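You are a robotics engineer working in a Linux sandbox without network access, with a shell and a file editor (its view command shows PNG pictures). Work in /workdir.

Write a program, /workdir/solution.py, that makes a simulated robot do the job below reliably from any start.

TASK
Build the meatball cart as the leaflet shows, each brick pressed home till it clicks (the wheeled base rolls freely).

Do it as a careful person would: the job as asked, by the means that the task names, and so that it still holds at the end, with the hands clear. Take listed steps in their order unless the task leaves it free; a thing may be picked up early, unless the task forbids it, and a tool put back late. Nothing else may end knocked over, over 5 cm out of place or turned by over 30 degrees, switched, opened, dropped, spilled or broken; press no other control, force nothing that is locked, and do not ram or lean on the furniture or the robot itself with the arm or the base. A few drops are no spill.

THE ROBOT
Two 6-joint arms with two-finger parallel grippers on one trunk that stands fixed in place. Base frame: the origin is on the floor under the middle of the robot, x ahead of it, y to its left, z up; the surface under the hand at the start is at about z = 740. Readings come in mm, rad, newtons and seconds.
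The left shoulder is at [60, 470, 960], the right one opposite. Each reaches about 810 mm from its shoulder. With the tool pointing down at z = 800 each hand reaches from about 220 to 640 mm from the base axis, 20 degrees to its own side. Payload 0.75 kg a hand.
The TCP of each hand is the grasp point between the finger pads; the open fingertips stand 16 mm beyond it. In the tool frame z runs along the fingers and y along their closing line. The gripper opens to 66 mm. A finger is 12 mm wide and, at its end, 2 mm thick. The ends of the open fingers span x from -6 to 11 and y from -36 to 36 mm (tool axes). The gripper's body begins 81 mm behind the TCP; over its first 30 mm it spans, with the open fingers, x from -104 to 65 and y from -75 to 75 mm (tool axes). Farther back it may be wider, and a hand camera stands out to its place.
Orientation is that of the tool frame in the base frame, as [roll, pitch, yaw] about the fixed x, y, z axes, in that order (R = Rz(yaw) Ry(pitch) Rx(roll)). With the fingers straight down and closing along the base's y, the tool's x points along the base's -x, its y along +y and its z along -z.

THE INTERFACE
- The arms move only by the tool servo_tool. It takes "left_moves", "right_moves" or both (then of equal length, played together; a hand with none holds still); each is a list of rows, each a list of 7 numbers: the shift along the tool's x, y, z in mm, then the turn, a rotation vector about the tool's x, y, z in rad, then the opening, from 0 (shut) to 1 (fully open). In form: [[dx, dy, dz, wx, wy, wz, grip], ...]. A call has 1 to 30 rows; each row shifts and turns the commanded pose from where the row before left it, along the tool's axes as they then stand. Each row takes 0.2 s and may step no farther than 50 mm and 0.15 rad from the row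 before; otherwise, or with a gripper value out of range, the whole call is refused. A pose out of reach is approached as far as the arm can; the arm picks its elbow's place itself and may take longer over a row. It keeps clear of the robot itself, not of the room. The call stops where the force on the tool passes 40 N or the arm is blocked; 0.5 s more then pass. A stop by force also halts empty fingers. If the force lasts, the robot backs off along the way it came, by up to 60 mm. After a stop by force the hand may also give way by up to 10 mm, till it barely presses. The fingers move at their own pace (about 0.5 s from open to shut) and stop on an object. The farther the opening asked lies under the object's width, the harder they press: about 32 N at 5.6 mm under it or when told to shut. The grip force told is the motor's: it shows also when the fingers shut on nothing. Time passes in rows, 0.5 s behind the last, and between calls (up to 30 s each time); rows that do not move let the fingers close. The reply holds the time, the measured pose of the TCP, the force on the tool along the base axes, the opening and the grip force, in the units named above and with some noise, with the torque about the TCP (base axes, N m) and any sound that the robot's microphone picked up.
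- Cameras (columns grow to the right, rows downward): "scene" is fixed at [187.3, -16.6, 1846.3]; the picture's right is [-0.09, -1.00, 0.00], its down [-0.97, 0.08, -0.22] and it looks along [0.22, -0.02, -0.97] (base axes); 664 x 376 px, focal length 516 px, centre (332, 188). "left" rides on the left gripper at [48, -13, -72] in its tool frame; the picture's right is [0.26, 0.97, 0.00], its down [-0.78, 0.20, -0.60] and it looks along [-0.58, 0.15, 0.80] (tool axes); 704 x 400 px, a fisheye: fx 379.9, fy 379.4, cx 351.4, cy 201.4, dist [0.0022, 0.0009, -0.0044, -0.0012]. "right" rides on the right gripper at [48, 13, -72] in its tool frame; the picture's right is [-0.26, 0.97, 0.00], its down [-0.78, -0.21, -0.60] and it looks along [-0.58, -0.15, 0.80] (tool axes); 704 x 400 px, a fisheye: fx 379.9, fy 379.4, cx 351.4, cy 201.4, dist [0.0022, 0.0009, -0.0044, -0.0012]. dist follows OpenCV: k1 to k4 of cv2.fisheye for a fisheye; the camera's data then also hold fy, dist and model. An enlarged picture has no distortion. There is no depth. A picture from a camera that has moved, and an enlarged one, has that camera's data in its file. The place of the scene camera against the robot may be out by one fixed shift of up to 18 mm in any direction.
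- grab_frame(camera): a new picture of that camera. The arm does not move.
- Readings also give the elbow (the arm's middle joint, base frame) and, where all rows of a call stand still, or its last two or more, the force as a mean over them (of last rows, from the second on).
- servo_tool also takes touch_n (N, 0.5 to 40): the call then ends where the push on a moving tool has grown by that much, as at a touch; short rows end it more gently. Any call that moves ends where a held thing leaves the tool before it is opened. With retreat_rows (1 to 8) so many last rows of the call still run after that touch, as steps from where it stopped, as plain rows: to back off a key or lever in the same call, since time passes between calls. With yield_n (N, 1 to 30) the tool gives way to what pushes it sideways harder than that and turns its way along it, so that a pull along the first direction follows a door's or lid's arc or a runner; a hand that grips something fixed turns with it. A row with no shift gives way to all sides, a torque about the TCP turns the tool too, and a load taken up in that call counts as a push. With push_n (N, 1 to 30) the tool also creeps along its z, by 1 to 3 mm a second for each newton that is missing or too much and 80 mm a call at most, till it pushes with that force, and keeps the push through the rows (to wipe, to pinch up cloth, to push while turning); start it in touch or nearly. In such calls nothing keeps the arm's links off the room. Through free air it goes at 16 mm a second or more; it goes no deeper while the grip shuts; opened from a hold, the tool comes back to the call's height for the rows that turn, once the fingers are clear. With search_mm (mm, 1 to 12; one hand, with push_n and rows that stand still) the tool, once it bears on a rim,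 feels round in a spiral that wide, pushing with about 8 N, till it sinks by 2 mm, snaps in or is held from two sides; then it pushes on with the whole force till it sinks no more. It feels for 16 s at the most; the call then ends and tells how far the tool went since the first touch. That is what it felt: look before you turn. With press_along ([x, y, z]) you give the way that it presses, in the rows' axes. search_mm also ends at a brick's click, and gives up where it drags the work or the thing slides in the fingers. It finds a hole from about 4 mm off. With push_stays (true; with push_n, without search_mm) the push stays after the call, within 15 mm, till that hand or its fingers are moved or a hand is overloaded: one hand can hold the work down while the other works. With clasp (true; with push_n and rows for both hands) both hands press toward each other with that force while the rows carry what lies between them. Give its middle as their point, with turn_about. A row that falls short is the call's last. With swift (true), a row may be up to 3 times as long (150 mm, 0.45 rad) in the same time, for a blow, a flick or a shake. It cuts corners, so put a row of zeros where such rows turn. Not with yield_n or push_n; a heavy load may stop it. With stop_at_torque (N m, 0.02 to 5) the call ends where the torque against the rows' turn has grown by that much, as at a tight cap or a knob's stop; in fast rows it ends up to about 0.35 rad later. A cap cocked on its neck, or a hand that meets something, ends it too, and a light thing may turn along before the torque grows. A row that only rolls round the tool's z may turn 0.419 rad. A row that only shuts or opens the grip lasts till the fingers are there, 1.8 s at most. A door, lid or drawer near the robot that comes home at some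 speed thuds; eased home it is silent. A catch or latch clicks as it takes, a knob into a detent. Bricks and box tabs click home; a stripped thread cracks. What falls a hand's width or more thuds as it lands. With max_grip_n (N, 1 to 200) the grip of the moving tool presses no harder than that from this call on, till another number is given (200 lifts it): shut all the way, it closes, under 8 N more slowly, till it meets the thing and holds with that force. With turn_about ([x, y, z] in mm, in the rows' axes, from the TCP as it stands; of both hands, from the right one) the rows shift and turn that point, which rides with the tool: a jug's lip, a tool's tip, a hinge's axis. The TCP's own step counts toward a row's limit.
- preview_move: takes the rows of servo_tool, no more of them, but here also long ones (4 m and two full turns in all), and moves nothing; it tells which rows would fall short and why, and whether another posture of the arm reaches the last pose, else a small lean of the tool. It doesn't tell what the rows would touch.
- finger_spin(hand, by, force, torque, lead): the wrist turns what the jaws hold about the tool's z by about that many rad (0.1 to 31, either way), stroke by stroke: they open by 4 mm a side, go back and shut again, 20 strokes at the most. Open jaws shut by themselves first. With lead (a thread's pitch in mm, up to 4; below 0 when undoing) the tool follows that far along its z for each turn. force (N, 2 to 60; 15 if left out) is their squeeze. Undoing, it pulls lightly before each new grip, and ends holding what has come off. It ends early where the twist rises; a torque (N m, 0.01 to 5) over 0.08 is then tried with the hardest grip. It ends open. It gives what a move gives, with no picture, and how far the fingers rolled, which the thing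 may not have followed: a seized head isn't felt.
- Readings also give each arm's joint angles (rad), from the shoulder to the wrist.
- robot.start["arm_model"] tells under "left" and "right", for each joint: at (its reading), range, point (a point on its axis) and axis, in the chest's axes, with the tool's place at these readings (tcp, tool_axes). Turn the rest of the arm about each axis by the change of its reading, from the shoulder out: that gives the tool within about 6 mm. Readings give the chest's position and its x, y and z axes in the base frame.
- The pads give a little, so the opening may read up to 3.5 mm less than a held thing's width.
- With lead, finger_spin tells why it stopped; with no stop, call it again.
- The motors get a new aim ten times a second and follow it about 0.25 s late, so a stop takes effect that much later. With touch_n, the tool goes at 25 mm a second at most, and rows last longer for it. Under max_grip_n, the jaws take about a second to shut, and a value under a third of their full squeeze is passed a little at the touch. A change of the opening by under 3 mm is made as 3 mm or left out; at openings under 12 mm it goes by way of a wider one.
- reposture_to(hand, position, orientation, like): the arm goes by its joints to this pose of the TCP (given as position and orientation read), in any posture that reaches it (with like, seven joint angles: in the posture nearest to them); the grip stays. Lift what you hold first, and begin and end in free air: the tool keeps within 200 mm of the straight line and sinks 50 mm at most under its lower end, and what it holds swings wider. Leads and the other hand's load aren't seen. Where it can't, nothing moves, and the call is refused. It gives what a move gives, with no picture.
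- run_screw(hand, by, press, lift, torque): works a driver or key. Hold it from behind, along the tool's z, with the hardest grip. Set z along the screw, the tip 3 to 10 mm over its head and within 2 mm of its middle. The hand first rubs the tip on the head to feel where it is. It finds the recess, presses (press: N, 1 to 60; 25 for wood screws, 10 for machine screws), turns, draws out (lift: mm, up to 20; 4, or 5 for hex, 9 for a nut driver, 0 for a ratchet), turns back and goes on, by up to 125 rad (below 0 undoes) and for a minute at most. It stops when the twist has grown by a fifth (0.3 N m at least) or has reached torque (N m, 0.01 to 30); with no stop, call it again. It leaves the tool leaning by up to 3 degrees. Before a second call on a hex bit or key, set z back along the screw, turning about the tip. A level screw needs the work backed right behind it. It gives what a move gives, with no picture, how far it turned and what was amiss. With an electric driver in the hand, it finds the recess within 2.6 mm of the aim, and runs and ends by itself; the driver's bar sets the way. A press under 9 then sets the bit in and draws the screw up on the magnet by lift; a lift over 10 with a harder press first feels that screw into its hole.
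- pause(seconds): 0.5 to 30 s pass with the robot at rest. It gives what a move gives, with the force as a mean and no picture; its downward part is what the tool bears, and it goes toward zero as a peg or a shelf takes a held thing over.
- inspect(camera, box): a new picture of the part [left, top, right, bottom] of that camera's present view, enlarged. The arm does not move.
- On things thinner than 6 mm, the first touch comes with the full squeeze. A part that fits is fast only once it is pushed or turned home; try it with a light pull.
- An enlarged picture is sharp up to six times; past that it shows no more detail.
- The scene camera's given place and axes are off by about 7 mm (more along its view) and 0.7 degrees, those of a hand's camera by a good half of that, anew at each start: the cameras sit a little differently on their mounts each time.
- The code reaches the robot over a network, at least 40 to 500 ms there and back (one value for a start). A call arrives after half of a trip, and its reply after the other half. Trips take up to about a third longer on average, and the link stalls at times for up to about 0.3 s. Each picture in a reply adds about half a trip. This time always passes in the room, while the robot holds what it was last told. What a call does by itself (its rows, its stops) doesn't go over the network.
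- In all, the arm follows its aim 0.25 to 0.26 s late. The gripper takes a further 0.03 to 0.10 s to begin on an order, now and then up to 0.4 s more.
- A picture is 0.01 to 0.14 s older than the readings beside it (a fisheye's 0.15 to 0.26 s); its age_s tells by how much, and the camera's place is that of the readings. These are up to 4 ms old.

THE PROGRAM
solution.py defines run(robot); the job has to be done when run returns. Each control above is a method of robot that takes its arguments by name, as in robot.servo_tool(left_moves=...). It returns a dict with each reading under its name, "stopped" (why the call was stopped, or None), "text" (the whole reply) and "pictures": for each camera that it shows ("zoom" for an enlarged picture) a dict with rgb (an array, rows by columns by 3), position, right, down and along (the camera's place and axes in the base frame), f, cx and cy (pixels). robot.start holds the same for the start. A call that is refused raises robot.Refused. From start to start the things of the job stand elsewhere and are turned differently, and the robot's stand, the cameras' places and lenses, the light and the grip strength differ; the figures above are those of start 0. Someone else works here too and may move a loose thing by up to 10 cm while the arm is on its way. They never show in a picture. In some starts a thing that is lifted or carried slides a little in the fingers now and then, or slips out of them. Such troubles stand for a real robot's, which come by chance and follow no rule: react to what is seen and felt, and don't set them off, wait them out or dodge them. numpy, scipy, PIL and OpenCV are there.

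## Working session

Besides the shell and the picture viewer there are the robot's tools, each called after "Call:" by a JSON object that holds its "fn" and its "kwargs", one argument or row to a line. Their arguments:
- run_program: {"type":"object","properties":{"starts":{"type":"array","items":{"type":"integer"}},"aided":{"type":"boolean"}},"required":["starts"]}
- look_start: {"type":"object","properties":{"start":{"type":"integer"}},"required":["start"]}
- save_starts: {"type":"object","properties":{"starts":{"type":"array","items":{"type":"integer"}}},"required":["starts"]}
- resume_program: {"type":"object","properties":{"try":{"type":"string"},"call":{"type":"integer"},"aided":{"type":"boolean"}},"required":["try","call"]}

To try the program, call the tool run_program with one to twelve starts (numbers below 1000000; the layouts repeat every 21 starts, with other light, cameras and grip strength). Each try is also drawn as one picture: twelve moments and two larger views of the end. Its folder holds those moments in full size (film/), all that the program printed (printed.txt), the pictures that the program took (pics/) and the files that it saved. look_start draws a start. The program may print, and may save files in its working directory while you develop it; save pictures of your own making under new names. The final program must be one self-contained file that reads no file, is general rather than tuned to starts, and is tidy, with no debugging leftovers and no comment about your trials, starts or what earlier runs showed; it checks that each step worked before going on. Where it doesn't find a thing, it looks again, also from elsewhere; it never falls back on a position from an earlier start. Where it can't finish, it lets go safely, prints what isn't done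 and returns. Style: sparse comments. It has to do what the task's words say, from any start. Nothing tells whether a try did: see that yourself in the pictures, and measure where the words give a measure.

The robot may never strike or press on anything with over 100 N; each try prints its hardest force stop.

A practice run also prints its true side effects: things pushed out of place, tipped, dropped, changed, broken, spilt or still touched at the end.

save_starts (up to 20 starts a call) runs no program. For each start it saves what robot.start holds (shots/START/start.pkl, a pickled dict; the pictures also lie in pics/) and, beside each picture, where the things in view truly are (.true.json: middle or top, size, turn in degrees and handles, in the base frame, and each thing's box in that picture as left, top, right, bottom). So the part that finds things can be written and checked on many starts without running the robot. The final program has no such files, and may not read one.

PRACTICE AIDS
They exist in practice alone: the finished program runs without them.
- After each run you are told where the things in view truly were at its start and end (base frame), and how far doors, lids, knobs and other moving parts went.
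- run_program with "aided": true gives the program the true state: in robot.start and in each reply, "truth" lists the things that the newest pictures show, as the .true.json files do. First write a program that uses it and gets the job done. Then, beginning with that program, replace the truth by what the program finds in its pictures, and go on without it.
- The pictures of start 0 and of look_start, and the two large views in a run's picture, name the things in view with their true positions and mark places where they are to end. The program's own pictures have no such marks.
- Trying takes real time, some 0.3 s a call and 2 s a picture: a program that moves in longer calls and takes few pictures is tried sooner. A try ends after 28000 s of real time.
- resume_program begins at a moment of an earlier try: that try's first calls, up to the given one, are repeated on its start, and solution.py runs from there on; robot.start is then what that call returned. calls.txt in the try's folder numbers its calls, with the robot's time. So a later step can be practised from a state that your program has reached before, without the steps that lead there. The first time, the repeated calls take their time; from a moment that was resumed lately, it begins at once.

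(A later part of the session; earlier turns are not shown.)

```bash
cd /workdir && cat src/8_plan.py
```

```text
# ---------------------------------------------------------------- choosing grips and places

PUSH_REACH = 570.0
NO_WAY = 1e6
STUD_COST = 14
TILTS = (0, 0.13, -0.13, 0.28, -0.28, 0.45, -0.45, 0.62, -0.62, 0.76, -0.76)


class Grasp:
    """The fingertips' pose in a part's frame, the width between them, and how awkward that is."""

    def __init__(self, T, width, offset=0.0, cost=0.0):
        self.pose, self.width, self.offset = T, width, offset
        self.tilt = round(np.arcsin(T[2, 0]), 2)
        self.cost = cost + 0.3 * abs(offset) + 7 * abs(self.tilt)


def leaning(offset, height, tilt):
    return pose(rot(EY * tilt) @ DOWN, (offset, 0, height))


@functools.cache
def grasps(kind):
    found = []
    overlaps = (13, 9.5, 6.5) if kind.form in ("box", "round") and kind.height > PLATE else (7 if kind is BASE else 13,)
    for yaw in np.arange(0, 6.28, {"round": np.pi / 8, "slope": np.pi}.get(kind.form, np.pi / 2)):
        length, side = kind.half if abs(np.cos(yaw)) > 0.5 else kind.half[::-1]
        most = {"round": 2, "slope": 4}.get(kind.form, length - 5)
        for offset, overlap, tilt in itertools.product((0, 2, -2, 4, -4, 6, -6, 12, -12, 20, -20), overlaps, TILTS):
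            if side < 32 and abs(offset) <= most:
                height = max(kind.height - overlap, 0.8 + 5 * abs(np.sin(tilt)))
                cost = 0.35 * (13 - overlap) + 6 * (side > 30) + 2 * (side > length)
                found.append(Grasp(flat(0, 0, 0, yaw) @ leaning(offset, height, tilt), 2 * side, offset, cost))
    if kind is BASE:  # across two studs that stand corner to corner
        for yaw, tilt in itertools.product(np.arange(1, 8, 2) * np.pi / 4, TILTS):
            offset = np.clip(-8 * tilt, -3.8, 3.8)
            found.append(Grasp(flat(0, 0, DECK, yaw) @ leaning(offset, 0.5 + 5 * abs(np.sin(tilt)), tilt),
                               PITCH * np.sqrt(2) + 2 * STUD_R, offset, STUD_COST))
    return sorted(found, key=lambda grasp: grasp.cost)


def turns_of(kind):
    return [flat(0, 0, 0, yaw) for yaw in np.arange(0, 6.28, kind.period)]


class Move:
    """A hand takes a part with some grasp and opening, and brings it to a goal."""

    def __init__(self, cost, hand, part, grasp, opening, goal=None):
        self.cost, self.hand, self.part, self.grasp, self.opening, self.goal = cost, hand, part, grasp, opening, goal


def best(moves):
    return min((move for move in moves if move and move.cost < NO_WAY), key=lambda move: move.cost, default=None)


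def distances(points, point):
    return np.linalg.norm((points - point)[..., :2], axis=-1)


def excess(value, limit):
    return np.maximum(value - limit, 0)


def berth(kind):
    """How far from the cart's middle a part has to lie: the late ones are taken beside a tall cart."""
    return 130.0 if kind in (WINDOW, ROOF, RIDGE, SLOPE, LAMP) else 95.0


class Planner:
    def __init__(self, scene):
        self.scene = scene
        self.builder, self.site = None, None

    def room(self, hand, X, opening, blocks):
        """How far the open hand stays from everything at a pose."""
        points = hand_points(round(min(opening, OPEN), 1))
        placed = apply(X, points)
        return min(self.scene.clearance(placed, blocks), placed[points[:, 2] < -20, 2].min() - TABLE - 5)

    def strain(self, hand, X, reach=REACH):
        """A cost for postures near the arm's limits."""
        if not (hand.arm.reaches(X, reach) and hand.arm.reaches(shift(z=45) @ X, STRETCH - 5)):
            return NO_WAY
        q = np.abs(hand.arm.joints(X))
        return max(0, hand.arm.extent(X) - 535) / 15 + 0.3 * q[5] + 8 * max(0, q[5] - 2.7) + q[3]

    def take(self, hand, part, grasp, W=None):
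        X, blocks = (part.pose if W is None else W) @ grasp.pose, self.scene.blocks(without=part)
        cost, opening = self.strain(hand, X), None
        if cost < NO_WAY:
            for gap in (7.0, 5.0, 3.5, 2.5)[2 * (part.kind is BASE):]:
                opening = min(grasp.width + 2 * gap, OPEN)
                room = self.room(hand, X, opening, blocks)
                if room > min(gap, 4):
                    break
            cost += 0.4 * (7 - gap) + 2.5 * max(0, 3 - room) + NO_WAY * (room < 0.8)
            cost += sum(12 * np.exp(-rows_needed(X, miss, 40, 0.4)) for miss in part.misses)
        return Move(grasp.cost + cost, hand, part, grasp, opening)

    def seat_cost(self, hand, X, width):
        cost = self.strain(hand, X, PUSH_REACH)
        if cost < NO_WAY:
            room = self.room(hand, X, width + 4, self.scene.blocks())
            cost += 2 * max(0, 3.5 - room) + NO_WAY * (room < 1.0)
        return cost

    def seatings(self, hand, cart, kind, place):
        """The grasps with which a part can be pressed on, each with its cost and the part's pose on the cart."""
        found = []
        for grasp in grasps(kind):
            if abs(grasp.tilt) < 0.2 and abs(grasp.offset) < 8 and grasp.width < 60:
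                cost, T = min(((self.seat_cost(hand, cart.pose @ place @ turn @ grasp.pose, grasp.width), place @ turn)
                               for turn in turns_of(kind)), key=lambda option: option[0])
                if cost < NO_WAY:
                    found.append((grasp, cost + 20 * abs(grasp.tilt) + 0.3 * abs(grasp.offset), T))
        return sorted(found, key=lambda option: option[0].cost + option[1])

    def direct(self, hand, part, seatings, W=None):
        """The best way to take a part straight to its seat."""
        chosen = Move(NO_WAY, hand, part, None, None)
        for grasp, cost, T in seatings:
            if grasp.cost + cost > chosen.cost:
                break
            move = self.take(hand, part, grasp, W)
            move.cost, move.goal = move.cost + cost, T
            chosen = best([chosen, move]) or chosen
        return chosen

    def takes(self, part):
        """For each hand and lean of the hand, the best ways to take a part."""
        found = {}
        for hand, grasp in itertools.product(self.scene.hands, grasps(part.kind)):
            key = hand, grasp.tilt
            if key not in found or grasp.cost < found[key].cost:
                move = self.take(hand, part, grasp)
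                found[key] = best([move, found.get(key, move)]) or move
        return sorted((move for move in found.values() if move.cost < NO_WAY), key=lambda move: move.cost)

    def spots(self):
        """Points on the table, with their distances from its edge and from the leaflet."""
        scene = self.scene
        spots = np.array([(x, y, TABLE) for x in range(150, 760, 10) for y in range(-850, 851, 10)], float)
        spots = spots[scene.inset[cells_of(spots)] > 0]
        return spots, scene.inset[cells_of(spots)], scene.leaflet_gaps(spots)

    def set_down(self, take, spots, costs, blocks, yaws, judge, patience):
        """Completes a move with the best of some spots that the hand can serve; judge adds a cost for what follows."""
        hand, chosen = take.hand, None
        near = distances(spots, hand.arm.shoulder) < REACH + 5 + 215 * abs(np.sin(take.grasp.tilt))
        for n in np.flatnonzero(near)[np.argsort(costs[near])]:
            if patience < 0 or costs[n] >= NO_WAY or chosen and take.cost + costs[n] + 1.5 > chosen.cost:
                break
            goals = [flat(*spots[n], yaw) for yaw in yaws(spots[n])]
            strains = [self.strain(hand, W @ take.grasp.pose) for W in goals]
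            for m in np.argsort(strains)[:3]:
                if strains[m] < NO_WAY and self.room(hand, goals[m] @ take.grasp.pose, take.grasp.width + 10, blocks) > 6:
                    patience -= 1
                    move = copy.copy(take)
                    move.cost, move.goal = take.cost + costs[n] + strains[m] + judge(goals[m]), goals[m]
                    chosen = best([move, chosen or move])
        return chosen

    def transfer(self, part, judge=lambda W: 0.0, avoid=(), takes=None):
        """A move that brings a part to a free spot within the building hand's reach, or at least nearer to it."""
        spots, inset, leaflet = self.spots()
        size, blocks = np.hypot(*part.kind.sole[:, :2].T).max(), self.scene.blocks(without=part)
        bodies = np.array([other.blocks[0] for other in self.scene.parts if other is not part])
        gaps = block_gaps(spots, bodies).min(1) - size
        radius = distances(spots, self.builder.arm.shoulder)
        costs = (excess(radius, 520) / 12 + excess(300, radius) / 10 + excess(45, gaps) / 5 + excess(80, inset - size) / 12
                 + distances(spots, part.pose[:3, 3]) / 200 + NO_WAY * ((gaps < 14) | (inset < size + 20) | (leaflet < size + 30)))
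        for point, keep_off in [(self.site[:3, 3], berth(part.kind)), *((point, 70) for point in avoid)]:
            spare = distances(spots, point) - size - keep_off
            costs += excess(40, spare) / 8 + NO_WAY * (spare < 5)
        yaws = np.arange(12) * np.pi / 6
        return best(self.set_down(take, spots, costs, blocks, lambda spot: yaws, judge, 8) for take in takes or self.takes(part))

    def in_the_way(self, points):
        """For points on the table, how far inside the cart's berth there each loose part would lie."""
        parts = [part for part in self.scene.parts if part.kind.form != "base"]
        gaps = block_gaps(points, np.array([part.blocks[0] for part in parts]).reshape(-1, 7))
        return parts, np.array([berth(part.kind) for part in parts]) - gaps

    def choose_site(self, base):
        """Picks the hand that will build, and a roomy place where the base points at its shoulder."""
        spots, inset, leaflet = self.spots()
        parts, inside = self.in_the_way(spots)
        crowding = 5 * (inside > 0).sum(1) + (inside + 40).clip(0, 40).sum(1) / 25
        moves = []
        for take in self.takes(base):
            shoulder = take.hand.arm.shoulder
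            radius = distances(spots, shoulder)
            far = sum(distances(part.pose[:3, 3], shoulder) > 560 for part in parts)
            costs = (far + crowding + excess(np.abs(radius - 410), 20) / 10 + excess(150, inset) / 10 + excess(200, leaflet) / 12
                     + excess(150, np.abs(spots[:, 1]) + 0.5 * spots[:, 0] - 250) / 15 + distances(spots, base.pose[:3, 3]) / 300
                     + NO_WAY * ((radius > 485) | (inset < 95) | (leaflet < 110)))

            def yaws(spot):
                return np.arctan2(*(spot - shoulder)[1::-1]) + np.array([-0.4, 0.4, np.pi - 0.4, np.pi + 0.4])

            moves.append(self.set_down(take, spots, costs, np.zeros((0, 7)), yaws, lambda W: 0.0, 4))
        move = best(moves)
        if move:
            self.builder, self.site = move.hand, move.goal
        return move
```

```bash
cd /workdir && cat src/9_job.py; cat dev/sol_full.py dev/load.py dev/res.sh dev/ed.py
```

```text
# ---------------------------------------------------------------- the job

def lookouts(radius, tilt, azimuths):
    return [(azimuth, radius, 1050, 0, tilt, 0) for azimuth in azimuths]


# For the left arm; the right one's are mirrored.
PARK = (0.3, 333, 1050, 0, 0.44, 0)
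SURVEY = lookouts(333, 0.44, (0.3, -0.12, -0.54, -0.92, -1.25)) + lookouts(450, 0.3, (-0.85, -0.5, -0.1))
SECOND_LOOKS = lookouts(280, 0.5, (0.1, -0.33, -0.73, -1.1)) + lookouts(430, 0.35, (-1.05, -0.68, -0.3, 0.15))


class Seat:
    """A held part's place on the cart, with the neighbours that it has to slide down."""

    def __init__(self, hand, cart, place):
        self.hand, self.cart, self.place, self.kind = hand, cart, place, hand.load
        blocks = np.array([block for block in cart.kind.blocks if block[6] > place[2, 3] + STUD_H + 1]).reshape(-1, 7)
        foot = apply(place, self.kind.shape.points[self.kind.shape.kinds == FOOT])
        self.gate, self.aside = STUD_H, np.zeros(3)
        for way in (EX, -EX, EY, -EY):
            met = block_gaps(foot - 2 * way, blocks).min(0) < 0
            if met.any():
                self.gate = max(self.gate, blocks[met, 6].max() - place[2, 3])
                self.aside += way
        self.slot = self.gate > 10 and not self.aside.any()
        # Beside one neighbour the part comes in at a slant and rolls the cart a little, which lines the two up.
        radial = unit((cart.pose[:3, 3] - hand.arm.shoulder) * (1, 1, 0))
        self.slant = 0.35 * radial * np.sign(radial @ cart.pose[:3, :3] @ self.aside)
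        self.hover = 12.0 if self.aside[0] else (self.gate if self.gate < 10 else STUD_H) + 2.8

    def over(self, height):
        """The fingertips' pose that holds the part so high on the way to its place."""
        way = EZ * height + self.slant * (np.clip(height, 2, self.gate + 12) - STUD_H)
        return shift(*way) @ self.cart.pose @ shift(*self.aside * (-1.5, -0.1, 0)) @ self.place @ inv(self.hand.hold)

    def offset(self):
        """The part's shift and turn from its place, in the cart's axes."""
        return gap_between(self.place, inv(self.cart.pose) @ self.hand.tips @ self.hand.hold)

    def measure(self, pic, height):
        """The part's offset as one picture shows it, sought at about that height over its place."""
        held, grid = self.hand.fingers @ self.hand.hold, np.arange(-4.5, 4.6, 1.5)
        T = held @ inv(shift(z=height) @ self.place)
        poses = T @ pose_grid(list(itertools.product(grid, grid, (-1.5, 0, 1.5))), [EZ * 0])
        fit = search(pic, self.cart.kind.shape, T, poses, self.hand.blockers(pic), spread(3, 3, 2, 0.015, 0.015, 0.03))
        note("  seen", gap_between(self.place, inv(fit.T) @ held) * DEG, round(fit.support, 2), round(fit.count))  # dbg
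        return gap_between(self.place, inv(fit.T) @ held) if fit.support > 0.45 else np.full(6, np.inf)

    def roll_along(self):
        """A cart that the part bears on has followed the hand."""
        self.cart.pose = self.cart.pose @ shift(self.offset()[0])


class Job:
    def __init__(self, robot):
        self.hands = [Hand(robot, side) for side in ("left", "right")]
        self.scene = Scene(self.hands)
        self.planner = Planner(self.scene)
        self.cart_kind = BASE

    def lookout(self, hand, place):
        return hand.arm.from_polar(np.array(place) * (hand.outward, 1, 1, 1, 1, 1))

    def steady(self, hand):
        if hand.adrift:
            hand.glide(shift(z=35) @ hand.tips)
            hand.anchor()

    def travel(self, hand, goal, still=0):
        """Goes to a pose over whatever is in between; the other hand makes room first."""
        self.steady(hand)
        way = self.scene.route(hand, goal, 14)
        path = [X for v, w in zip(way, way[1:]) if np.abs((v - w) * (300, 1, 1, 100, 100, 100)).max() > 0.5
                for X in eased(lambda t: hand.arm.from_polar(v + (w - v) * t), 35 if hand.load else 45)] or [goal]
        other = self.hands[hand is self.hands[0]]
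        if min(apart(X, other.tips) for X in path) < 340 and apart(other.tips, self.lookout(other, PARK)) > 30:
            self.park(other)
        hand.follow(path, still)

    def park(self, hand):
        self.steady(hand)
        way = self.scene.route(hand, self.lookout(hand, PARK), 14)
        hand.follow([X for v, w in zip(way, way[1:]) if np.abs(v - w).max() > 0.01
                     for X in eased(lambda t: hand.arm.from_polar(v + (w - v) * t), 45)])

    def survey(self):
        shots = []
        for hand in self.hands:
            hand.grip = OPEN
            hand.anchor()
            self.park(hand)
        for hand in self.hands:
            pics = []
            for place in SURVEY:
                self.travel(hand, self.lookout(hand, place), still=2)
                pics.append(hand.picture())
            hand.find_fingers(pics)
            shots += [(hand, pic) for pic in pics]
        trace("shots", shots)  # dbg
        self.scene.learn(shots)

    def look(self, hand, focus=None, pic=None):
        fits = self.scene.study(hand, pic or hand.inspect(), focus)
        note("  look", focus.kind.name if focus else "", (round(fits[focus].support, 2), round(fits[focus].count)) if focus in fits else "not seen" if focus else "")  # dbg
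        return focus in fits

    def vantage(self, hand, point, distance, roll=0.0):
        """A pose from which the hand's camera sees a point, or None."""
        camera, azimuth = inv(hand.fingers), np.arctan2(*(point - hand.arm.shoulder)[1::-1])
        for tilt in (0.35, 0.15, 0.55, -0.05, -0.25):
            R = rot(EZ * azimuth) @ rot(EY * tilt) @ DOWN @ rot(EZ * roll)
            X = pose(R, point - R @ apply(camera, (0, -0.1 * distance, distance)))
            if hand.arm.reaches(X) and self.scene.clearance(apply(X, hand.outline()), self.scene.blocks()) > 20:
                return X

    def glance(self, point, focus=None, distance=240.0, roll=0.0):
        """Looks at a point on the table with the nearer hand."""
        for hand in sorted(self.hands, key=lambda hand: np.linalg.norm(point - hand.arm.shoulder)):
            X = self.vantage(hand, point, distance, roll)
            if X is not None:
                self.travel(hand, X, still=2)
                return self.look(hand, focus)
        return False

    def locate(self, kind):
        """The parts of a kind. Without any, looks round where one was last, then over the whole table."""
        scene = self.scene
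        if kind in scene.last_seen and not scene.of_kind(kind):
            middle = level(scene.last_seen[kind])[:3, 3]
            for point in [middle, *(middle + 110 * circle(5))]:
                if not scene.of_kind(kind):
                    self.glance(point)
        for place, hand in itertools.product(SECOND_LOOKS + SURVEY, self.hands):
            if not scene.of_kind(kind):
                self.travel(hand, self.lookout(hand, place), still=2)
                self.look(hand)
        if not scene.of_kind(kind):
            raise Trouble(f"the {kind.name} is nowhere to be seen")
        return scene.of_kind(kind)

    def confirm(self, part):
        """Looks from other sides for a part that did not show, and forgets it if it still does not."""
        for roll in (0.0, 1.2, -1.2):
            if part not in self.scene.parts or self.glance(part.pose[:3, 3], part, roll=roll):
                return
        if part in self.scene.parts:
            self.scene.remove(part)

    def pick(self, move):
        hand, part, grasp, planned = move.hand, move.part, move.grasp, move.part.pose
        note("pick", part.kind.name, hand.side, part.pose[:2, 3].round(), "cost", round(move.cost), "tilt", grasp.tilt, "off", grasp.offset, "z", grasp.pose[2, 3].round(1), "open", move.opening)  # dbg
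        hand.grip = move.opening
        part.misses.append(planned @ grasp.pose)
        self.travel(hand, shift(z=max(55 - grasp.pose[2, 3], 24)) @ planned @ grasp.pose, still=2)
        if not self.look(hand, part):
            self.confirm(part)
            raise Trouble(f"the {part.kind.name} was not where it had been")
        if apart(planned, part.pose) > 15 or self.planner.take(hand, part, grasp).cost >= NO_WAY:
            raise Trouble(f"the {part.kind.name} needs another grip")
        self.straddle(hand, part, grasp)
        hand.close_on(part.kind, part.pose, grasp)
        self.scene.remove(part)
        note("  shut", hand.opening, hand.reply[hand.side + "_grip_force"])  # dbg
        hand.glide(shift(z=20) @ hand.tips, still=1)
        self.look(hand)

    def straddle(self, hand, part, grasp):
        """Lowers the open fingers round a part."""
        gap, above = (hand.grip - grasp.width) / 2, max(part.kind.height + STUD_H + 3 - grasp.pose[2, 3], 5)
        grounded = grasp.pose[2, 3] < 1 + 5 * abs(grasp.tilt)
        upright = pose(grasp.pose[:3, :3].T @ flat(0, 0, 0, yaw_of(grasp.pose @ pose(DOWN)))[:3, :3])

        def goal(height, across=0.0):
            return shift(z=height - grounded) @ part.pose @ grasp.pose @ shift(0, across)

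        for across in (0, 0, 0.8, -0.8, 1.6, -1.6):
            if gap < 4 or hand.tips[2, 3] < goal(above)[2, 3]:
                hand.glide(goal(above), still=1)
                if not self.look(hand, part):
                    break
                hand.settle(goal(above, across), (1.5, 0.25 + 0.2 * gap, 1.5), upright)
                hand.sink(goal(0, across))
            else:
                hand.glide(goal(0), 8, still=1)
            for n in range(5):
                x, y, z = (inv(goal(0, across) @ upright) @ hand.tips @ upright)[:3, 3]
                note("  at", np.array([x, y, z]), hand.force.round())  # dbg
                if z > 3.5 and (hand.force[2] > 7 or n or gap < 4):
                    break
                if abs(x) < 1.5 + n / 2 and abs(y) < 2.5 and -1 - n / 4 - grounded < z < 1.8 + n / 4:
                    return
                hand.retrim(0.7, shift(z=z * (hand.force[2] > 8)) @ goal(0, across))
                hand.sink(goal(0, across), 8)
        raise Trouble(f"the fingers do not get round the {part.kind.name}")

    def release(self, hand, gap, rise):
        hand.load = None
        hand.relax()
        hand.set_grip(min(hand.width + 2 * gap, OPEN))
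        hand.glide(shift(z=rise) @ hand.tips, 8, still=1)

    def put_down(self, hand, W):
        kind = hand.load
        note("put", kind.name, W[:2, 3].round())  # dbg
        self.travel(hand, shift(z=25) @ W @ inv(hand.hold), still=2)
        self.look(hand)
        if self.scene.clearance(apply(W, kind.sole), self.scene.blocks()) < 5:
            raise Trouble("the place for the " + kind.name + " is taken")
        hand.glide(shift(z=-2) @ W @ inv(hand.hold), 8)
        part = self.scene.add(kind, hand.tips @ hand.hold)
        note("  down", gap_between(hand.tips @ hand.hold, W) * DEG, hand.force)  # dbg
        self.release(hand, 3.5, max(55 + TABLE - hand.tips[2, 3], 24))
        self.look(hand, part)

    def watch(self, seat, pic=None):
        if not self.look(seat.hand, seat.cart, pic):
            raise Trouble("the cart is not where it was")

    def thread(self, seat):
        """Lowers a part past the tall neighbours that stand close to its place."""
        hand = seat.hand
        for _ in range(10):
            n = hand.settle(seat.over(seat.gate + 3), np.array([0.5, 0.6, 1.4]) + np.abs(seat.aside), hand.hold, 6, seat.slant)
            hand.sink(seat.over(seat.gate - 5))
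            self.scene.loosen(seat.cart, 2)
            self.watch(seat)
            note("  thread", n, seat.offset() * DEG, hand.force.round())  # dbg
            if seat.offset()[2] < seat.gate - 2.5 and np.linalg.norm(seat.offset()[3:5]) < 0.035:
                return
            hand.glide(seat.over(seat.gate + 7), 8, still=1)
            self.watch(seat)
        raise Trouble(f"the {hand.load.name} does not pass its neighbours")

    def land(self, seat):
        """Sets a part on its studs and presses. Tells whether it has gone onto them; if not, it is lifted again."""
        hand, kind, clicks = seat.hand, seat.kind, seat.hand.clicks
        n = hand.settle(seat.over(seat.hover), (0.6, 0.6, 1.3), hand.hold, 2 if seat.slot else 6, seat.slant)
        hand.sink(seat.over(0.5))
        first = seat.offset(), hand.force  # dbg
        hand.bear(min(8 + 2.6 * kind.nx * kind.ny, 29 if kind.height > PLATE else 22), seat.over(-2)[2, 3])
        note("  land", n, first[0][:3], first[1][2], "->", seat.offset()[:3], hand.force[2], "CLICK" * (hand.clicks - clicks))  # dbg
        seat.roll_along()
        if hand.clicks > clicks:
            return True
        offset = seat.measure(hand.inspect(), 3.5)
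        if np.hypot(*offset[:2]) < (1.3 if offset[2] < 2.4 else 0.45) and offset[2] < 4 or hand.clicks > clicks:
            return True
        hand.relax()
        hand.glide(seat.over(seat.hover + 4), 8, still=1)
        pic = hand.inspect()
        if seat.measure(pic, 3.5)[2] < STUD_H + 0.8 < seat.offset()[2] - 2:  # the cart has come up with it
            hand.glide(seat.over(0.5), 5, still=1)
            return True
        self.scene.loosen(seat.cart, 3)
        self.watch(seat, pic)
        return False

    def thumb(self, seat):
        """Presses a part home with the shut fingertips. Tells whether it clicked."""
        hand, kind, clicks = seat.hand, seat.kind, seat.hand.clicks
        facing = inv(seat.cart.pose @ seat.place) @ hand.tips
        spot = seat.place @ flat(-16 * (kind is SLOPE), 0, kind.height, yaw_of(facing @ pose(DOWN))) @ pose(DOWN)
        hand.grip = 0.0
        for blow in (8, 15, 22):
            self.steady(hand)
            hand.glide(shift(z=STUD_H + 12) @ seat.cart.pose @ spot, 8, still=3)
            hand.settle(shift(z=STUD_H + 7) @ seat.cart.pose @ spot, (1.2, 1.2, 2))
            hand.sink(seat.cart.pose @ spot)
            hand.bear(38, (seat.cart.pose @ spot)[2, 3] - 4)
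            if hand.clicks == clicks and hand.force[2] > 20:
                hand.lean(blow)
            note("  thumb", gap_between(seat.cart.pose @ spot, hand.tips)[:3], hand.force, "CLICK" * (hand.clicks - clicks))  # dbg
            hand.relax()
            hand.glide(shift(z=25) @ hand.tips, 8, still=1)
            self.scene.loosen(seat.cart, 3)
            self.look(hand, seat.cart)
            if hand.clicks > clicks:
                return True
        return False

    def roll_back(self, seat):
        """Rolls a cart that has strayed back to its site, by the part just pressed on."""
        way = (inv(seat.cart.pose) @ self.planner.site)[0, 3]
        if abs(way) > 18:
            note("  roll back", way)  # dbg
            with contextlib.suppress(Trouble):
                seat.hand.relax()
                seat.hand.glide(seat.cart.pose @ shift(way) @ inv(seat.cart.pose) @ seat.hand.tips, 4, still=1)
            seat.roll_along()

    def mount(self, hand, cart, place):
        seat = Seat(hand, cart, place)
        note("mount", seat.kind.name, "gate", round(seat.gate, 1), seat.aside, "roll", hand.arm.joints(seat.over(0))[5].round(2))  # dbg
        checkpoint(self, locals())  # dbg
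        self.travel(hand, seat.over(cart.kind.height + STUD_H + 14 - place[2, 3]), still=2)
        self.watch(seat)
        hand.glide(seat.over(seat.gate + 4), 8, still=1)
        self.watch(seat)
        clicks = hand.clicks
        for _ in range(16):
            X = seat.over(0)
            if not hand.arm.reaches(X) or self.planner.room(hand, X, hand.width + 2, self.scene.blocks()) < 0.3:
                raise Trouble(f"the {seat.kind.name} cannot be pressed on as it is held")
            if seat.offset()[2] > seat.gate - 2 > 10:
                self.thread(seat)
            if self.land(seat):
                break
        else:
            raise Trouble(f"the {seat.kind.name} does not find its studs")
        if hand.clicks == clicks:
            hand.bear(36, seat.over(-1.5)[2, 3])
            note("  hard", seat.offset()[:3], hand.force[2], "CLICK" * (hand.clicks - clicks))  # dbg
            seat.roll_along()
        if hand.clicks > clicks and hand.holding and seat.kind.ny > 1:
            self.roll_back(seat)
        self.cart_kind = cart.kind = cart.kind.joined(seat.kind, place)
        self.scene.stock = [cart.kind] + self.scene.stock[1:]
        self.scene.stock.remove(seat.kind)
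        self.scene.loosen(cart, 3)
        with contextlib.suppress(Trouble):
            self.release(hand, 2, 30)
        self.look(hand, cart)
        if hand.clicks == clicks and not self.thumb(seat):
            print(f"The {seat.kind.name} is on, but did not click.")

    def shift_part(self, move):
        if not move:
            raise Trouble("no way to take a part")
        self.pick(move)
        self.put_down(move.hand, move.goal)

    def set_up(self):
        planner, base = self.planner, self.locate(BASE)[0]
        move = planner.choose_site(base)
        if move:
            parts, inside = planner.in_the_way(move.goal[None, :3, 3])
            if inside.max(initial=0) > 0:
                return self.shift_part(planner.transfer(parts[inside.argmax()]))
        self.shift_part(move)
        return True

    def add(self, kind, place):
        planner, parts, cart = self.planner, self.locate(kind), self.locate(self.cart_kind)[0]
        seatings = planner.seatings(planner.builder, cart, kind, place)
        if not seatings:
            raise Trouble("the cart is out of reach")
        move = best(planner.direct(planner.builder, part, seatings) for part in parts)
        if move:
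            self.pick(move)
            self.mount(move.hand, cart, move.goal)
            return True
        least = seatings[0][0].cost + seatings[0][1]
        self.shift_part(best(planner.transfer(part, lambda W: min(25.0, planner.direct(planner.builder, part, seatings, W).cost - least))
                             for part in parts))

    def stow(self, hand):
        """Sets a held part down on the nearest free spot."""
        part = Part(hand.load, level(hand.tips @ hand.hold))
        move = self.planner.transfer(part, takes=[Move(0.0, hand, part, Grasp(inv(hand.hold), hand.width), None)])
        if not move:
            raise SystemExit("nowhere to stow")
        self.put_down(hand, move.goal)

    def recover(self):
        for hand in self.hands:
            if hand.load and not hand.holding:
                note("LOST", hand.load.name, hand.opening, hand.tips[:3, 3])  # dbg
                self.scene.last_seen[hand.load], hand.load = hand.tips, None
            if hand.grip == 0 and not hand.load:
                hand.set_grip(min(hand.opening + 8, OPEN))
            if hand.tips[2, 3] < TABLE + 50:
                hand.glide(shift(z=45) @ hand.tips)
            if hand.load:
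                self.stow(hand)

    def persist(self, action, *args):
        troubled = False
        for _ in range(10):
            try:
                if troubled:
                    self.recover()
                troubled = False
                if action(*args):
                    return
            except Trouble as trouble:
                note("TROUBLE", trouble)  # dbg
                troubled = True
                if "nowhere to be seen" in str(trouble): break  # dbg
        raise SystemExit("gave up")
exec(open('/workdir/dev/load.py').read())
RESUME=None
def run(robot):
    try: main(Counted(robot))
    except SystemExit as e: print('EXIT',e)
    finally: save_trace(robot)
def main(robot):
    if RESUME:
        J,x=restore(robot,*RESUME)
        for p in J.scene.parts: p.__dict__.setdefault('misses',[])
        once=[1]
        if 'place' in x: J.persist(lambda:not once or once.pop() and J.mount(x['hand'],x['cart'],x['place']) or True)
    else:
        J=Job(robot);J.survey()
        note('missing',[k.name for k in J.scene.missing()])
        J.persist(J.set_up)
    for n,(step,kind,place) in list(enumerate(LEAFLET))[len(STOCK)-len(J.scene.stock):]:
        checkpoint(J)
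        J.persist(J.add,kind,place);note('DONE',n,kind.name,'cpu',round(time.process_time()))
    for h in J.hands: J.park(h)
    print('all done')
import glob,os,pickle,time,json
import numpy as np
np.set_printoptions(precision=2,suppress=True,linewidth=200)
TRACE=[];CALLS=[0]
np.set_printoptions(legacy='1.25')
def note(*a):
    with open('notes.txt','a') as f: print(f'[{CALLS[0]}]',*a,file=f)
def trace(what,*a):
    if what=='call': return CALLS[0]
    if what=='track': a=(a[0],a[1].name if a[1].name!='cart' else len(a[1].bulk)-5,*a[2:-1],[(None if n==0 else [k.name for k in KINDS if k.shape is s][:1],T) for n,(s,T) in enumerate(a[-1])])
    if what=='shots': a=([(h.side,p.call,p.q,p.opening,h.fingers) for h,p in a[0]],)
    TRACE.append((what,CALLS[0],*a))
for _f in sorted(glob.glob(globals().get('SRC','/workdir/src')+'/*.py')):
    exec(compile(open(_f).read(),_f,'exec'),globals())
class Counted:
    def __init__(s,robot): s._r=robot;s.start=robot.start;s.Refused=robot.Refused
    def __getattr__(s,n):
        f=getattr(s._r,n)
        def call(*a,**k):
            CALLS[0]+=1;r=f(*a,**k)
            if n!='inspect': TRACE.append(('reply',CALLS[0],n,{a:b for a,b in r.items() if a not in('pictures','text')}))
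            if r.get('heard'): note('heard',r['heard'])
            return r
        return call
def save_trace(robot): pickle.dump(dict(trace=TRACE,start={k:v for k,v in robot.start.items() if k!='pictures'}),open('trace.pkl','wb'))
def load_pic(run,call):
    calls=[int(l.split()[0]) for l in open(run+'/calls.txt') if 'inspect' in l]
    f=sorted(glob.glob(run+'/pics/*_zoom.png'),key=lambda f:int(os.path.basename(f).split('_')[0]))[calls.index(call)]
    d=json.load(open(f[:-3]+'json'));d['rgb']=cv2.imread(f)[:,:,::-1]
    p=Picture(d);p.call=call;return p
def overlay(pic,items,scale=1.0,crop=None):
    im=pic.rgb.copy()
    if scale!=1: im=cv2.resize(im,None,fx=scale,fy=scale,interpolation=cv2.INTER_CUBIC)
    for it in items:
        shape,T=it[:2]; bl=it[2] if len(it)>2 else ()
        P,t,k=visible_edges(pic,shape,T,bl)
        for (u,v),kk in zip(pic.project(apply(T,P)),k):
            cv2.circle(im,(int(((u+.5)*scale-.5)*16),int(((v+.5)*scale-.5)*16)),14,[(0,255,0),(255,0,255),(0,255,255),(255,255,0)][kk],-1,cv2.LINE_AA,4)
    return im
def sheet(ims,out,cols=3):
    h=max(i.shape[0] for i in ims);w=max(i.shape[1] for i in ims)
    W=np.zeros((h*((len(ims)+cols-1)//cols),w*cols,3),np.uint8)
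    for n,i in enumerate(ims): W[n//cols*h:n//cols*h+i.shape[0],n%cols*w:n%cols*w+i.shape[1]]=i
    cv2.imwrite(out,W[:,:,::-1])
NAMES={'dark grey wheeled base':BASE,'blue two-by-four brick':BLUE,'white one-by-four brick':BAR,'light green round brick':GREEN,'yellow three-by-four building plate':COUNTER,'grey round brick':GREY,'black two-by-two building plate':LID,'orange two-by-two brick':ORANGE,'white round brick':BOWLS,'red round brick':CHILLI,'brown round brick':SOY,'white one-by-four window frame':WINDOW,'red two-by-eight building plate':ROOF,'red two-by-three sloped brick':SLOPE}
def truth(start):
    seen={}
    for c in ['scene','left','right']:
        for t in json.load(open(f'/workdir/shots/{start}/pics/000_{c}.true.json'))['things']: seen[(t['name'],tuple(t['centre']))]=t
    return [(NAMES[t['name']],flat(*t['centre'][:2],740,np.radians(t['yaw']))) for t in seen.values()]

BYNAME={k.name:k for k in KINDS}
def cart_at(n):
    k=BASE
    for _,kind,T in LEAFLET[:n]: k=k.joined(kind,T)
    return k
def kind_of(x): return BYNAME[x] if isinstance(x,str) else cart_at(x)
def load_trace(run): return pickle.load(open(run+'/trace.pkl','rb'))['trace']
DEG=np.array([1,1,1,57.3,57.3,57.3])
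import io
def _globals(): return {id(k):k.name for k in KINDS}
class _P(pickle.Pickler):
    def persistent_id(s,o):
        if isinstance(o,Counted): return 'robot'
        if isinstance(o,Kind) and id(o) in _G: return o.name
class _U(pickle.Unpickler):
    def persistent_load(s,i): return s.robot if i=='robot' else BYNAME[i]
    def find_class(s,m,n): return globals()[n] if n in('Job','Hand','Arm','Scene','Planner','Part','Kind','Shape','Seat','Move','Grasp') else super().find_class(m,n)
_G=_globals()
def checkpoint(job,extra=None):
    import sys,types
    mod=sys.modules.setdefault('ck',types.ModuleType('ck'))
    for n in('Job','Hand','Arm','Scene','Planner','Part','Kind','Shape','Seat','Move','Grasp'):
        c=globals()[n];c.__module__='ck';setattr(mod,n,c)
    with open(f'ck_{CALLS[0]}.pkl','wb') as f: _P(f).dump((job,{k:v for k,v in (extra or {}).items() if k!='self'}))
def restore(robot,run,call):
    u=_U(open(glob.glob(f'/workdir/runs/{run}*')[0]+f'/ck_{call}.pkl','rb'));u.robot=robot;CALLS[0]=call
    return u.load()
#!/bin/bash
# res.sh [run call]
if [ -n "$1" ]; then sed "s/^RESUME=None/RESUME=('$1',$2)/" /workdir/dev/sol_full.py > /workdir/solution.py; else cp /workdir/dev/sol_full.py /workdir/solution.py; fi
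python3 -c "exec(open('/workdir/solution.py').read())"
def sub(f,a,b):
    f='/workdir/src/'+f+'.py';s=open(f).read(); assert s.count(a)==1,(f,a,s.count(a)); open(f,'w').write(s.replace(a,b))
def cut(f,a,b,new):
    "replace from the start of a up to (not including) b; b=None: to the end"
    f='/workdir/src/'+f+'.py';s=open(f).read(); assert s.count(a)==1,(f,a,s.count(a));i=s.index(a);j=len(s) if b is None else s.index(b,i+1)
    open(f,'w').write(s[:i]+new+s[j:])
```

```bash
cd /workdir && ls; ls runs | tail -15; ls start0/pics; ls dev; ls runs/025_start5* | head -20; cat dev/sum.py dev/show.py dev/t27.py
```

```text
dev
mont.py
pics
runs
shots
solution.py
src
src_025
start0
021_start5
022_start0
022_start2
022_start5
023_start0
024_start2
025_start0
025_start1
025_start3
025_start4
025_start5
025_start6
025_start7
025_start8
026_start8
000_left.json
000_left.png
000_right.json
000_right.png
000_scene.json
000_scene.png
__pycache__
clk.py
ed.py
load.py
n.sh
nn.sh
rel.py
rep.py
res.sh
show.py
sol_bounce.py
sol_full.py
steps.py
sum.py
t1.py
t10.py
t11.py
t12.py
t13.py
t14.py
t15.py
t16.py
t17.py
t18.py
t19.py
t2.py
t20.py
t21.py
t22.py
t23.py
t24.py
t25.py
t26.py
t27.py
t28.py
t29.py
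t3.py
t4.py
t5.py
t6.py
t7.py
t8.py
t9.py
xhand.py
xlib.py
calls.txt
ck_123.pkl
ck_143.pkl
ck_159.pkl
ck_193.pkl
ck_219.pkl
ck_225.pkl
ck_279.pkl
ck_301.pkl
ck_319.pkl
ck_343.pkl
ck_381.pkl
ck_400.pkl
ck_438.pkl
ck_462.pkl
ck_474.pkl
ck_496.pkl
ck_516.pkl
ck_525.pkl
ck_543.pkl
# sum.py run-prefix : one compact line of events per start
import sys,glob,re
for d in sorted(glob.glob(f'/workdir/runs/{sys.argv[1]}*'),key=lambda d:int(d.split('start')[-1])):
    try: L=open(d+'/notes.txt').read().splitlines()
    except OSError: continue
    out=[];c=dict(land=0,thread=0,put=0)
    for l in L:
        call,t=l[1:].split('] ',1);t=t.strip();w=t.split()[0]
        if w in c: c[w]+=1
        if w=='DONE':
            out.append(t.split()[1]+(f"t{c['thread']}" if c['thread']>1 else '')+(f"l{c['land']}" if c['land']>1 else '')+(f"p{c['put']}" if c['put']>1 else ''));c=dict.fromkeys(c,0)
        elif w in('TROUBLE','LOST','MOVED','gone:','FALLEN'): out.append(f"<{call} {t.replace('TROUBLE ','').replace('the ','')[:48]}>")
        elif w=='missing' and '[]' not in t: out.append(t)
        elif w=='SLID': out.append(f'<{call} slid>')
        elif w in('hard','thumb'): out.append(w[0].upper()+('' if 'CLICK' in t else '-'))
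        elif w=='roll': out.append('R')
        elif w=='heard' and 'click' not in t: out.append(f'<{call} {t[6:26]}>')
    print(d.split('/')[-1],'calls',call,' '.join(out)[:int(sys.argv[2]) if len(sys.argv)>2 else 700]);print()
# show.py run calls [o=overlay] [z=zoom on focus]
import sys
exec(open('/workdir/dev/load.py').read())
ims=[];opt=sys.argv[-1] if not sys.argv[-1][0].isdigit() else '';args=sys.argv[1:-1] if opt else sys.argv[1:]
for run,calls in zip(args[::2],args[1::2]):
  run=glob.glob(f'/workdir/runs/{run}*')[0];TR=load_trace(run)
  for c in map(int,calls.split(',')):
    pic=load_pic(run,c);T=[t for t in TR if t[0]=='track' and t[2]==c]
    items=[(kind_of(t[3]).shape,t[4]) for t in T]+[(kind_of(t[3]).shape,t[4]) for t in TR if t[0]=='held' and t[2]==c]
    sc=2 if 'z' in opt else 1
    im=overlay(pic,items if 'o' in opt else [],sc)
    if 'g' in opt: im=(255*(im/255.)**.6).astype(np.uint8)
    if 'z' in opt:
        f=[(kind_of(t[3]),t[4]) for t in TR if t[0]=='held' and t[2]==c]+[(kind_of(t[3]),t[4]) for t in T if t[9]]
        u,v=(pic.project(apply(f[0][1],[0,0,f[0][0].height/2]))*2).clip(250,1408-250).astype(int) if f else (704,704);im=im[v-250:v+250,u-250:u+250].copy()
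    if 's' in opt: im=cv2.resize(im,None,fx=.7,fy=.7,interpolation=cv2.INTER_AREA)
    cv2.putText(im,str(c),(5,25),0,.9,(255,255,0),2);ims.append(im)
sheet(ims,'/tmp/s.png',min(len(ims),4 if ('z' in opt or 's' in opt) else 3))
exec(open('/workdir/dev/load.py').read())
J,x=restore(None,'025_start6',126);P=J.planner;S=J.scene
print(J.hands[0].arm.lengths)
part=S.of_kind(BLUE)[0];print(part.pose[:2,3],np.degrees(yaw_of(part.pose)),'leaflet gap',S.leaflet_gaps(part.pose[:3,3]))
for h in J.hands:
    R=sorted((h.arm.extent(part.pose@g.pose),n) for n,g in enumerate(grasps(BLUE)))[:4]
    for e,n in R:
        g=grasps(BLUE)[n];X=part.pose@g.pose
        print(h.side,round(e),g.tilt,g.offset,g.width,h.arm.joints(X),h.arm.reaches(X),round(h.arm.extent(shift(z=45)@X)),P.room(h,X,g.width+5,S.blocks(without=part)).round(1))
print(len(P.takes(part)),[(m.hand.side,round(m.cost)) for m in P.takes(part)])
```

View /workdir/start0/pics/000_scene.png

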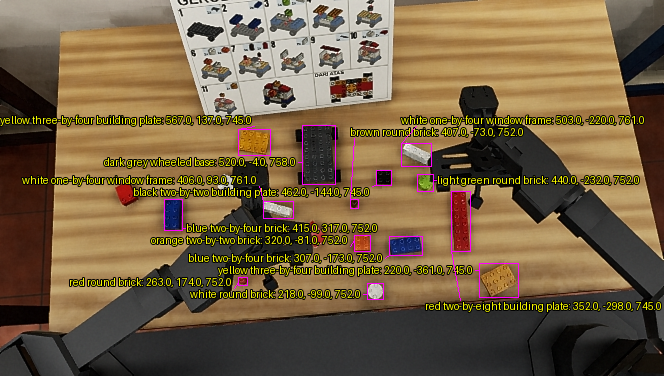

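```bash
cd /workdir && ls pics | head -30; ls runs | head -12; ls runs/001*/pics runs/002*/pics 2>/dev/null | head -60; cat runs/001*/calls.txt | head -30
```

```text
002_start1
003_start0
004_start0
005_start0
006_start18
007_start18
008_start18
009_start18
010_start18
011_start0
011_start11
011_start16
runs/002_start1/pics:
000_left.json
000_left.png
000_right.json
000_right.png
000_scene.json
000_scene.pngcat: 'runs/001*/calls.txt': No such file or directory
```

```bash
cd /workdir && ls -la pics | head; for d in runs/00[2-6]*; do echo $d; ls $d/pics | grep -c zoom; grep inspect $d/calls.txt | head -5 | cut -c1-200; done; ls /tmp/*.png | head -40
```

```text
total 8
drwxr-xr-x 2 agent agent 4096 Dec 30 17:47 .
drwxr-xr-x 9 agent agent 4096 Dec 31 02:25 ..
runs/002_start1
0
runs/003_start0
14
1 0.1 s inspect
2 0.2 s inspect
3 0.3 s inspect
4 0.5 s inspect
5 0.6 s inspect
runs/004_start0
4
22 18.9 s inspect
28 25.0 s inspect
runs/005_start0
62
1 0.1 s inspect
2 0.2 s inspect
3 0.4 s inspect
4 0.5 s inspect
9 8.4 s inspect
runs/006_start18
102
2 3.4 s inspect
4 5.8 s inspect
6 10.7 s inspect
8 12.7 s inspect
10 16.5 s inspect
/tmp/a.png
/tmp/b.png
/tmp/leaf.png
/tmp/m0.png
/tmp/m1.png
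/tmp/s.pnggrep: runs/002_start1/calls.txt: No such file or directory
```

View /tmp/leaf.png

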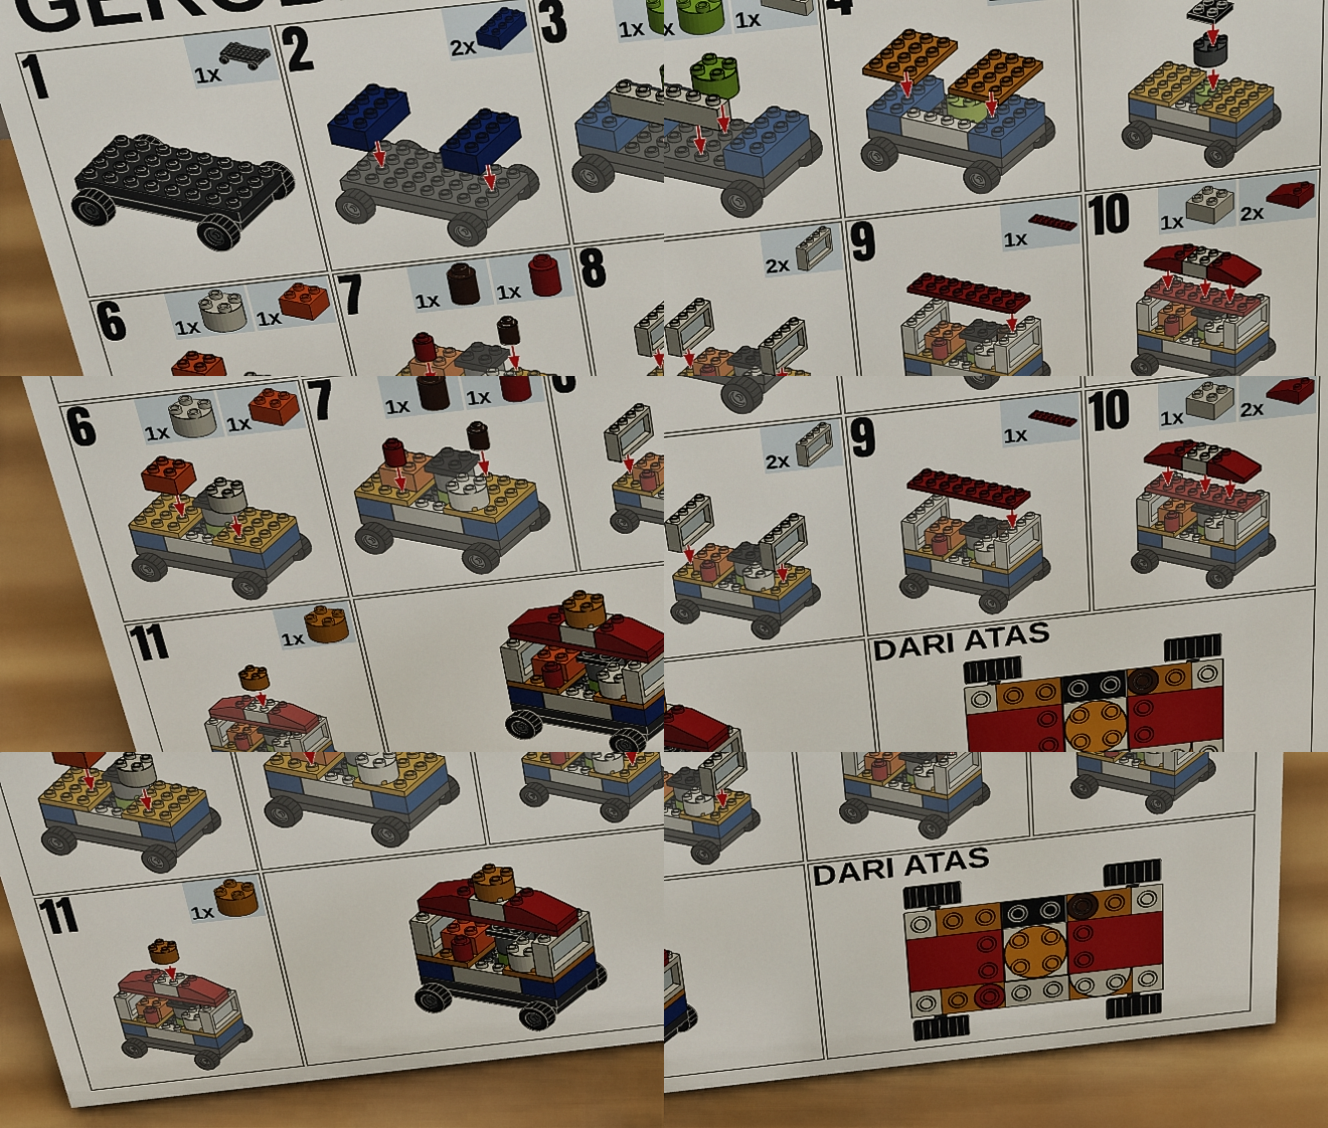

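```bash
cd /workdir && ls runs/003_start0/pics | grep png; python3 -c "
import cv2,glob
for f in sorted(glob.glob('runs/003_start0/pics/*zoom.png')): print(f,cv2.imread(f).shape)"
```

```text
000_left.png
000_right.png
000_scene.png
001_zoom.png
002_zoom.png
003_zoom.png
004_zoom.png
005_zoom.png
006_zoom.png
007_zoom.png
runs/003_start0/pics/001_zoom.png (376, 664, 3)
runs/003_start0/pics/002_zoom.png (376, 664, 3)
runs/003_start0/pics/003_zoom.png (376, 664, 3)
runs/003_start0/pics/004_zoom.png (376, 664, 3)
runs/003_start0/pics/005_zoom.png (376, 664, 3)
runs/003_start0/pics/006_zoom.png (376, 664, 3)
runs/003_start0/pics/007_zoom.png (376, 664, 3)
```

```bash
cd /workdir && python3 -c "
import cv2,numpy as np
ims=[]
for s in range(20):
    im=cv2.imread(f'shots/{s}/pics/000_scene.png')
    hsv=cv2.cvtColor(im,cv2.COLOR_BGR2HSV)
    m=((hsv[...,1]<50)&(hsv[...,2]>150)).astype(np.uint8); m[170:]=0
    m=cv2.morphologyEx(m,cv2.MORPH_CLOSE,np.ones((7,7)))
    n,l,st,c=cv2.connectedComponentsWithStats(m)
    k=max(range(1,n),key=lambda i:st[i,4]*(100<c[i,0]<560))
    x,y,w,h=st[k,:4]
    b=y+h
    crop=cv2.copyMakeBorder(im,100,0,100,100,0)[b+100-85:b+100,x+w+100-190:x+w+100]
    ims.append(cv2.resize(crop,None,fx=2,fy=2,interpolation=cv2.INTER_CUBIC))
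cv2.imwrite('/tmp/s.png',np.vstack([np.hstack(ims[i:i+4]) for i in range(0,20,4)]))
"
```

```text
(no output)
```

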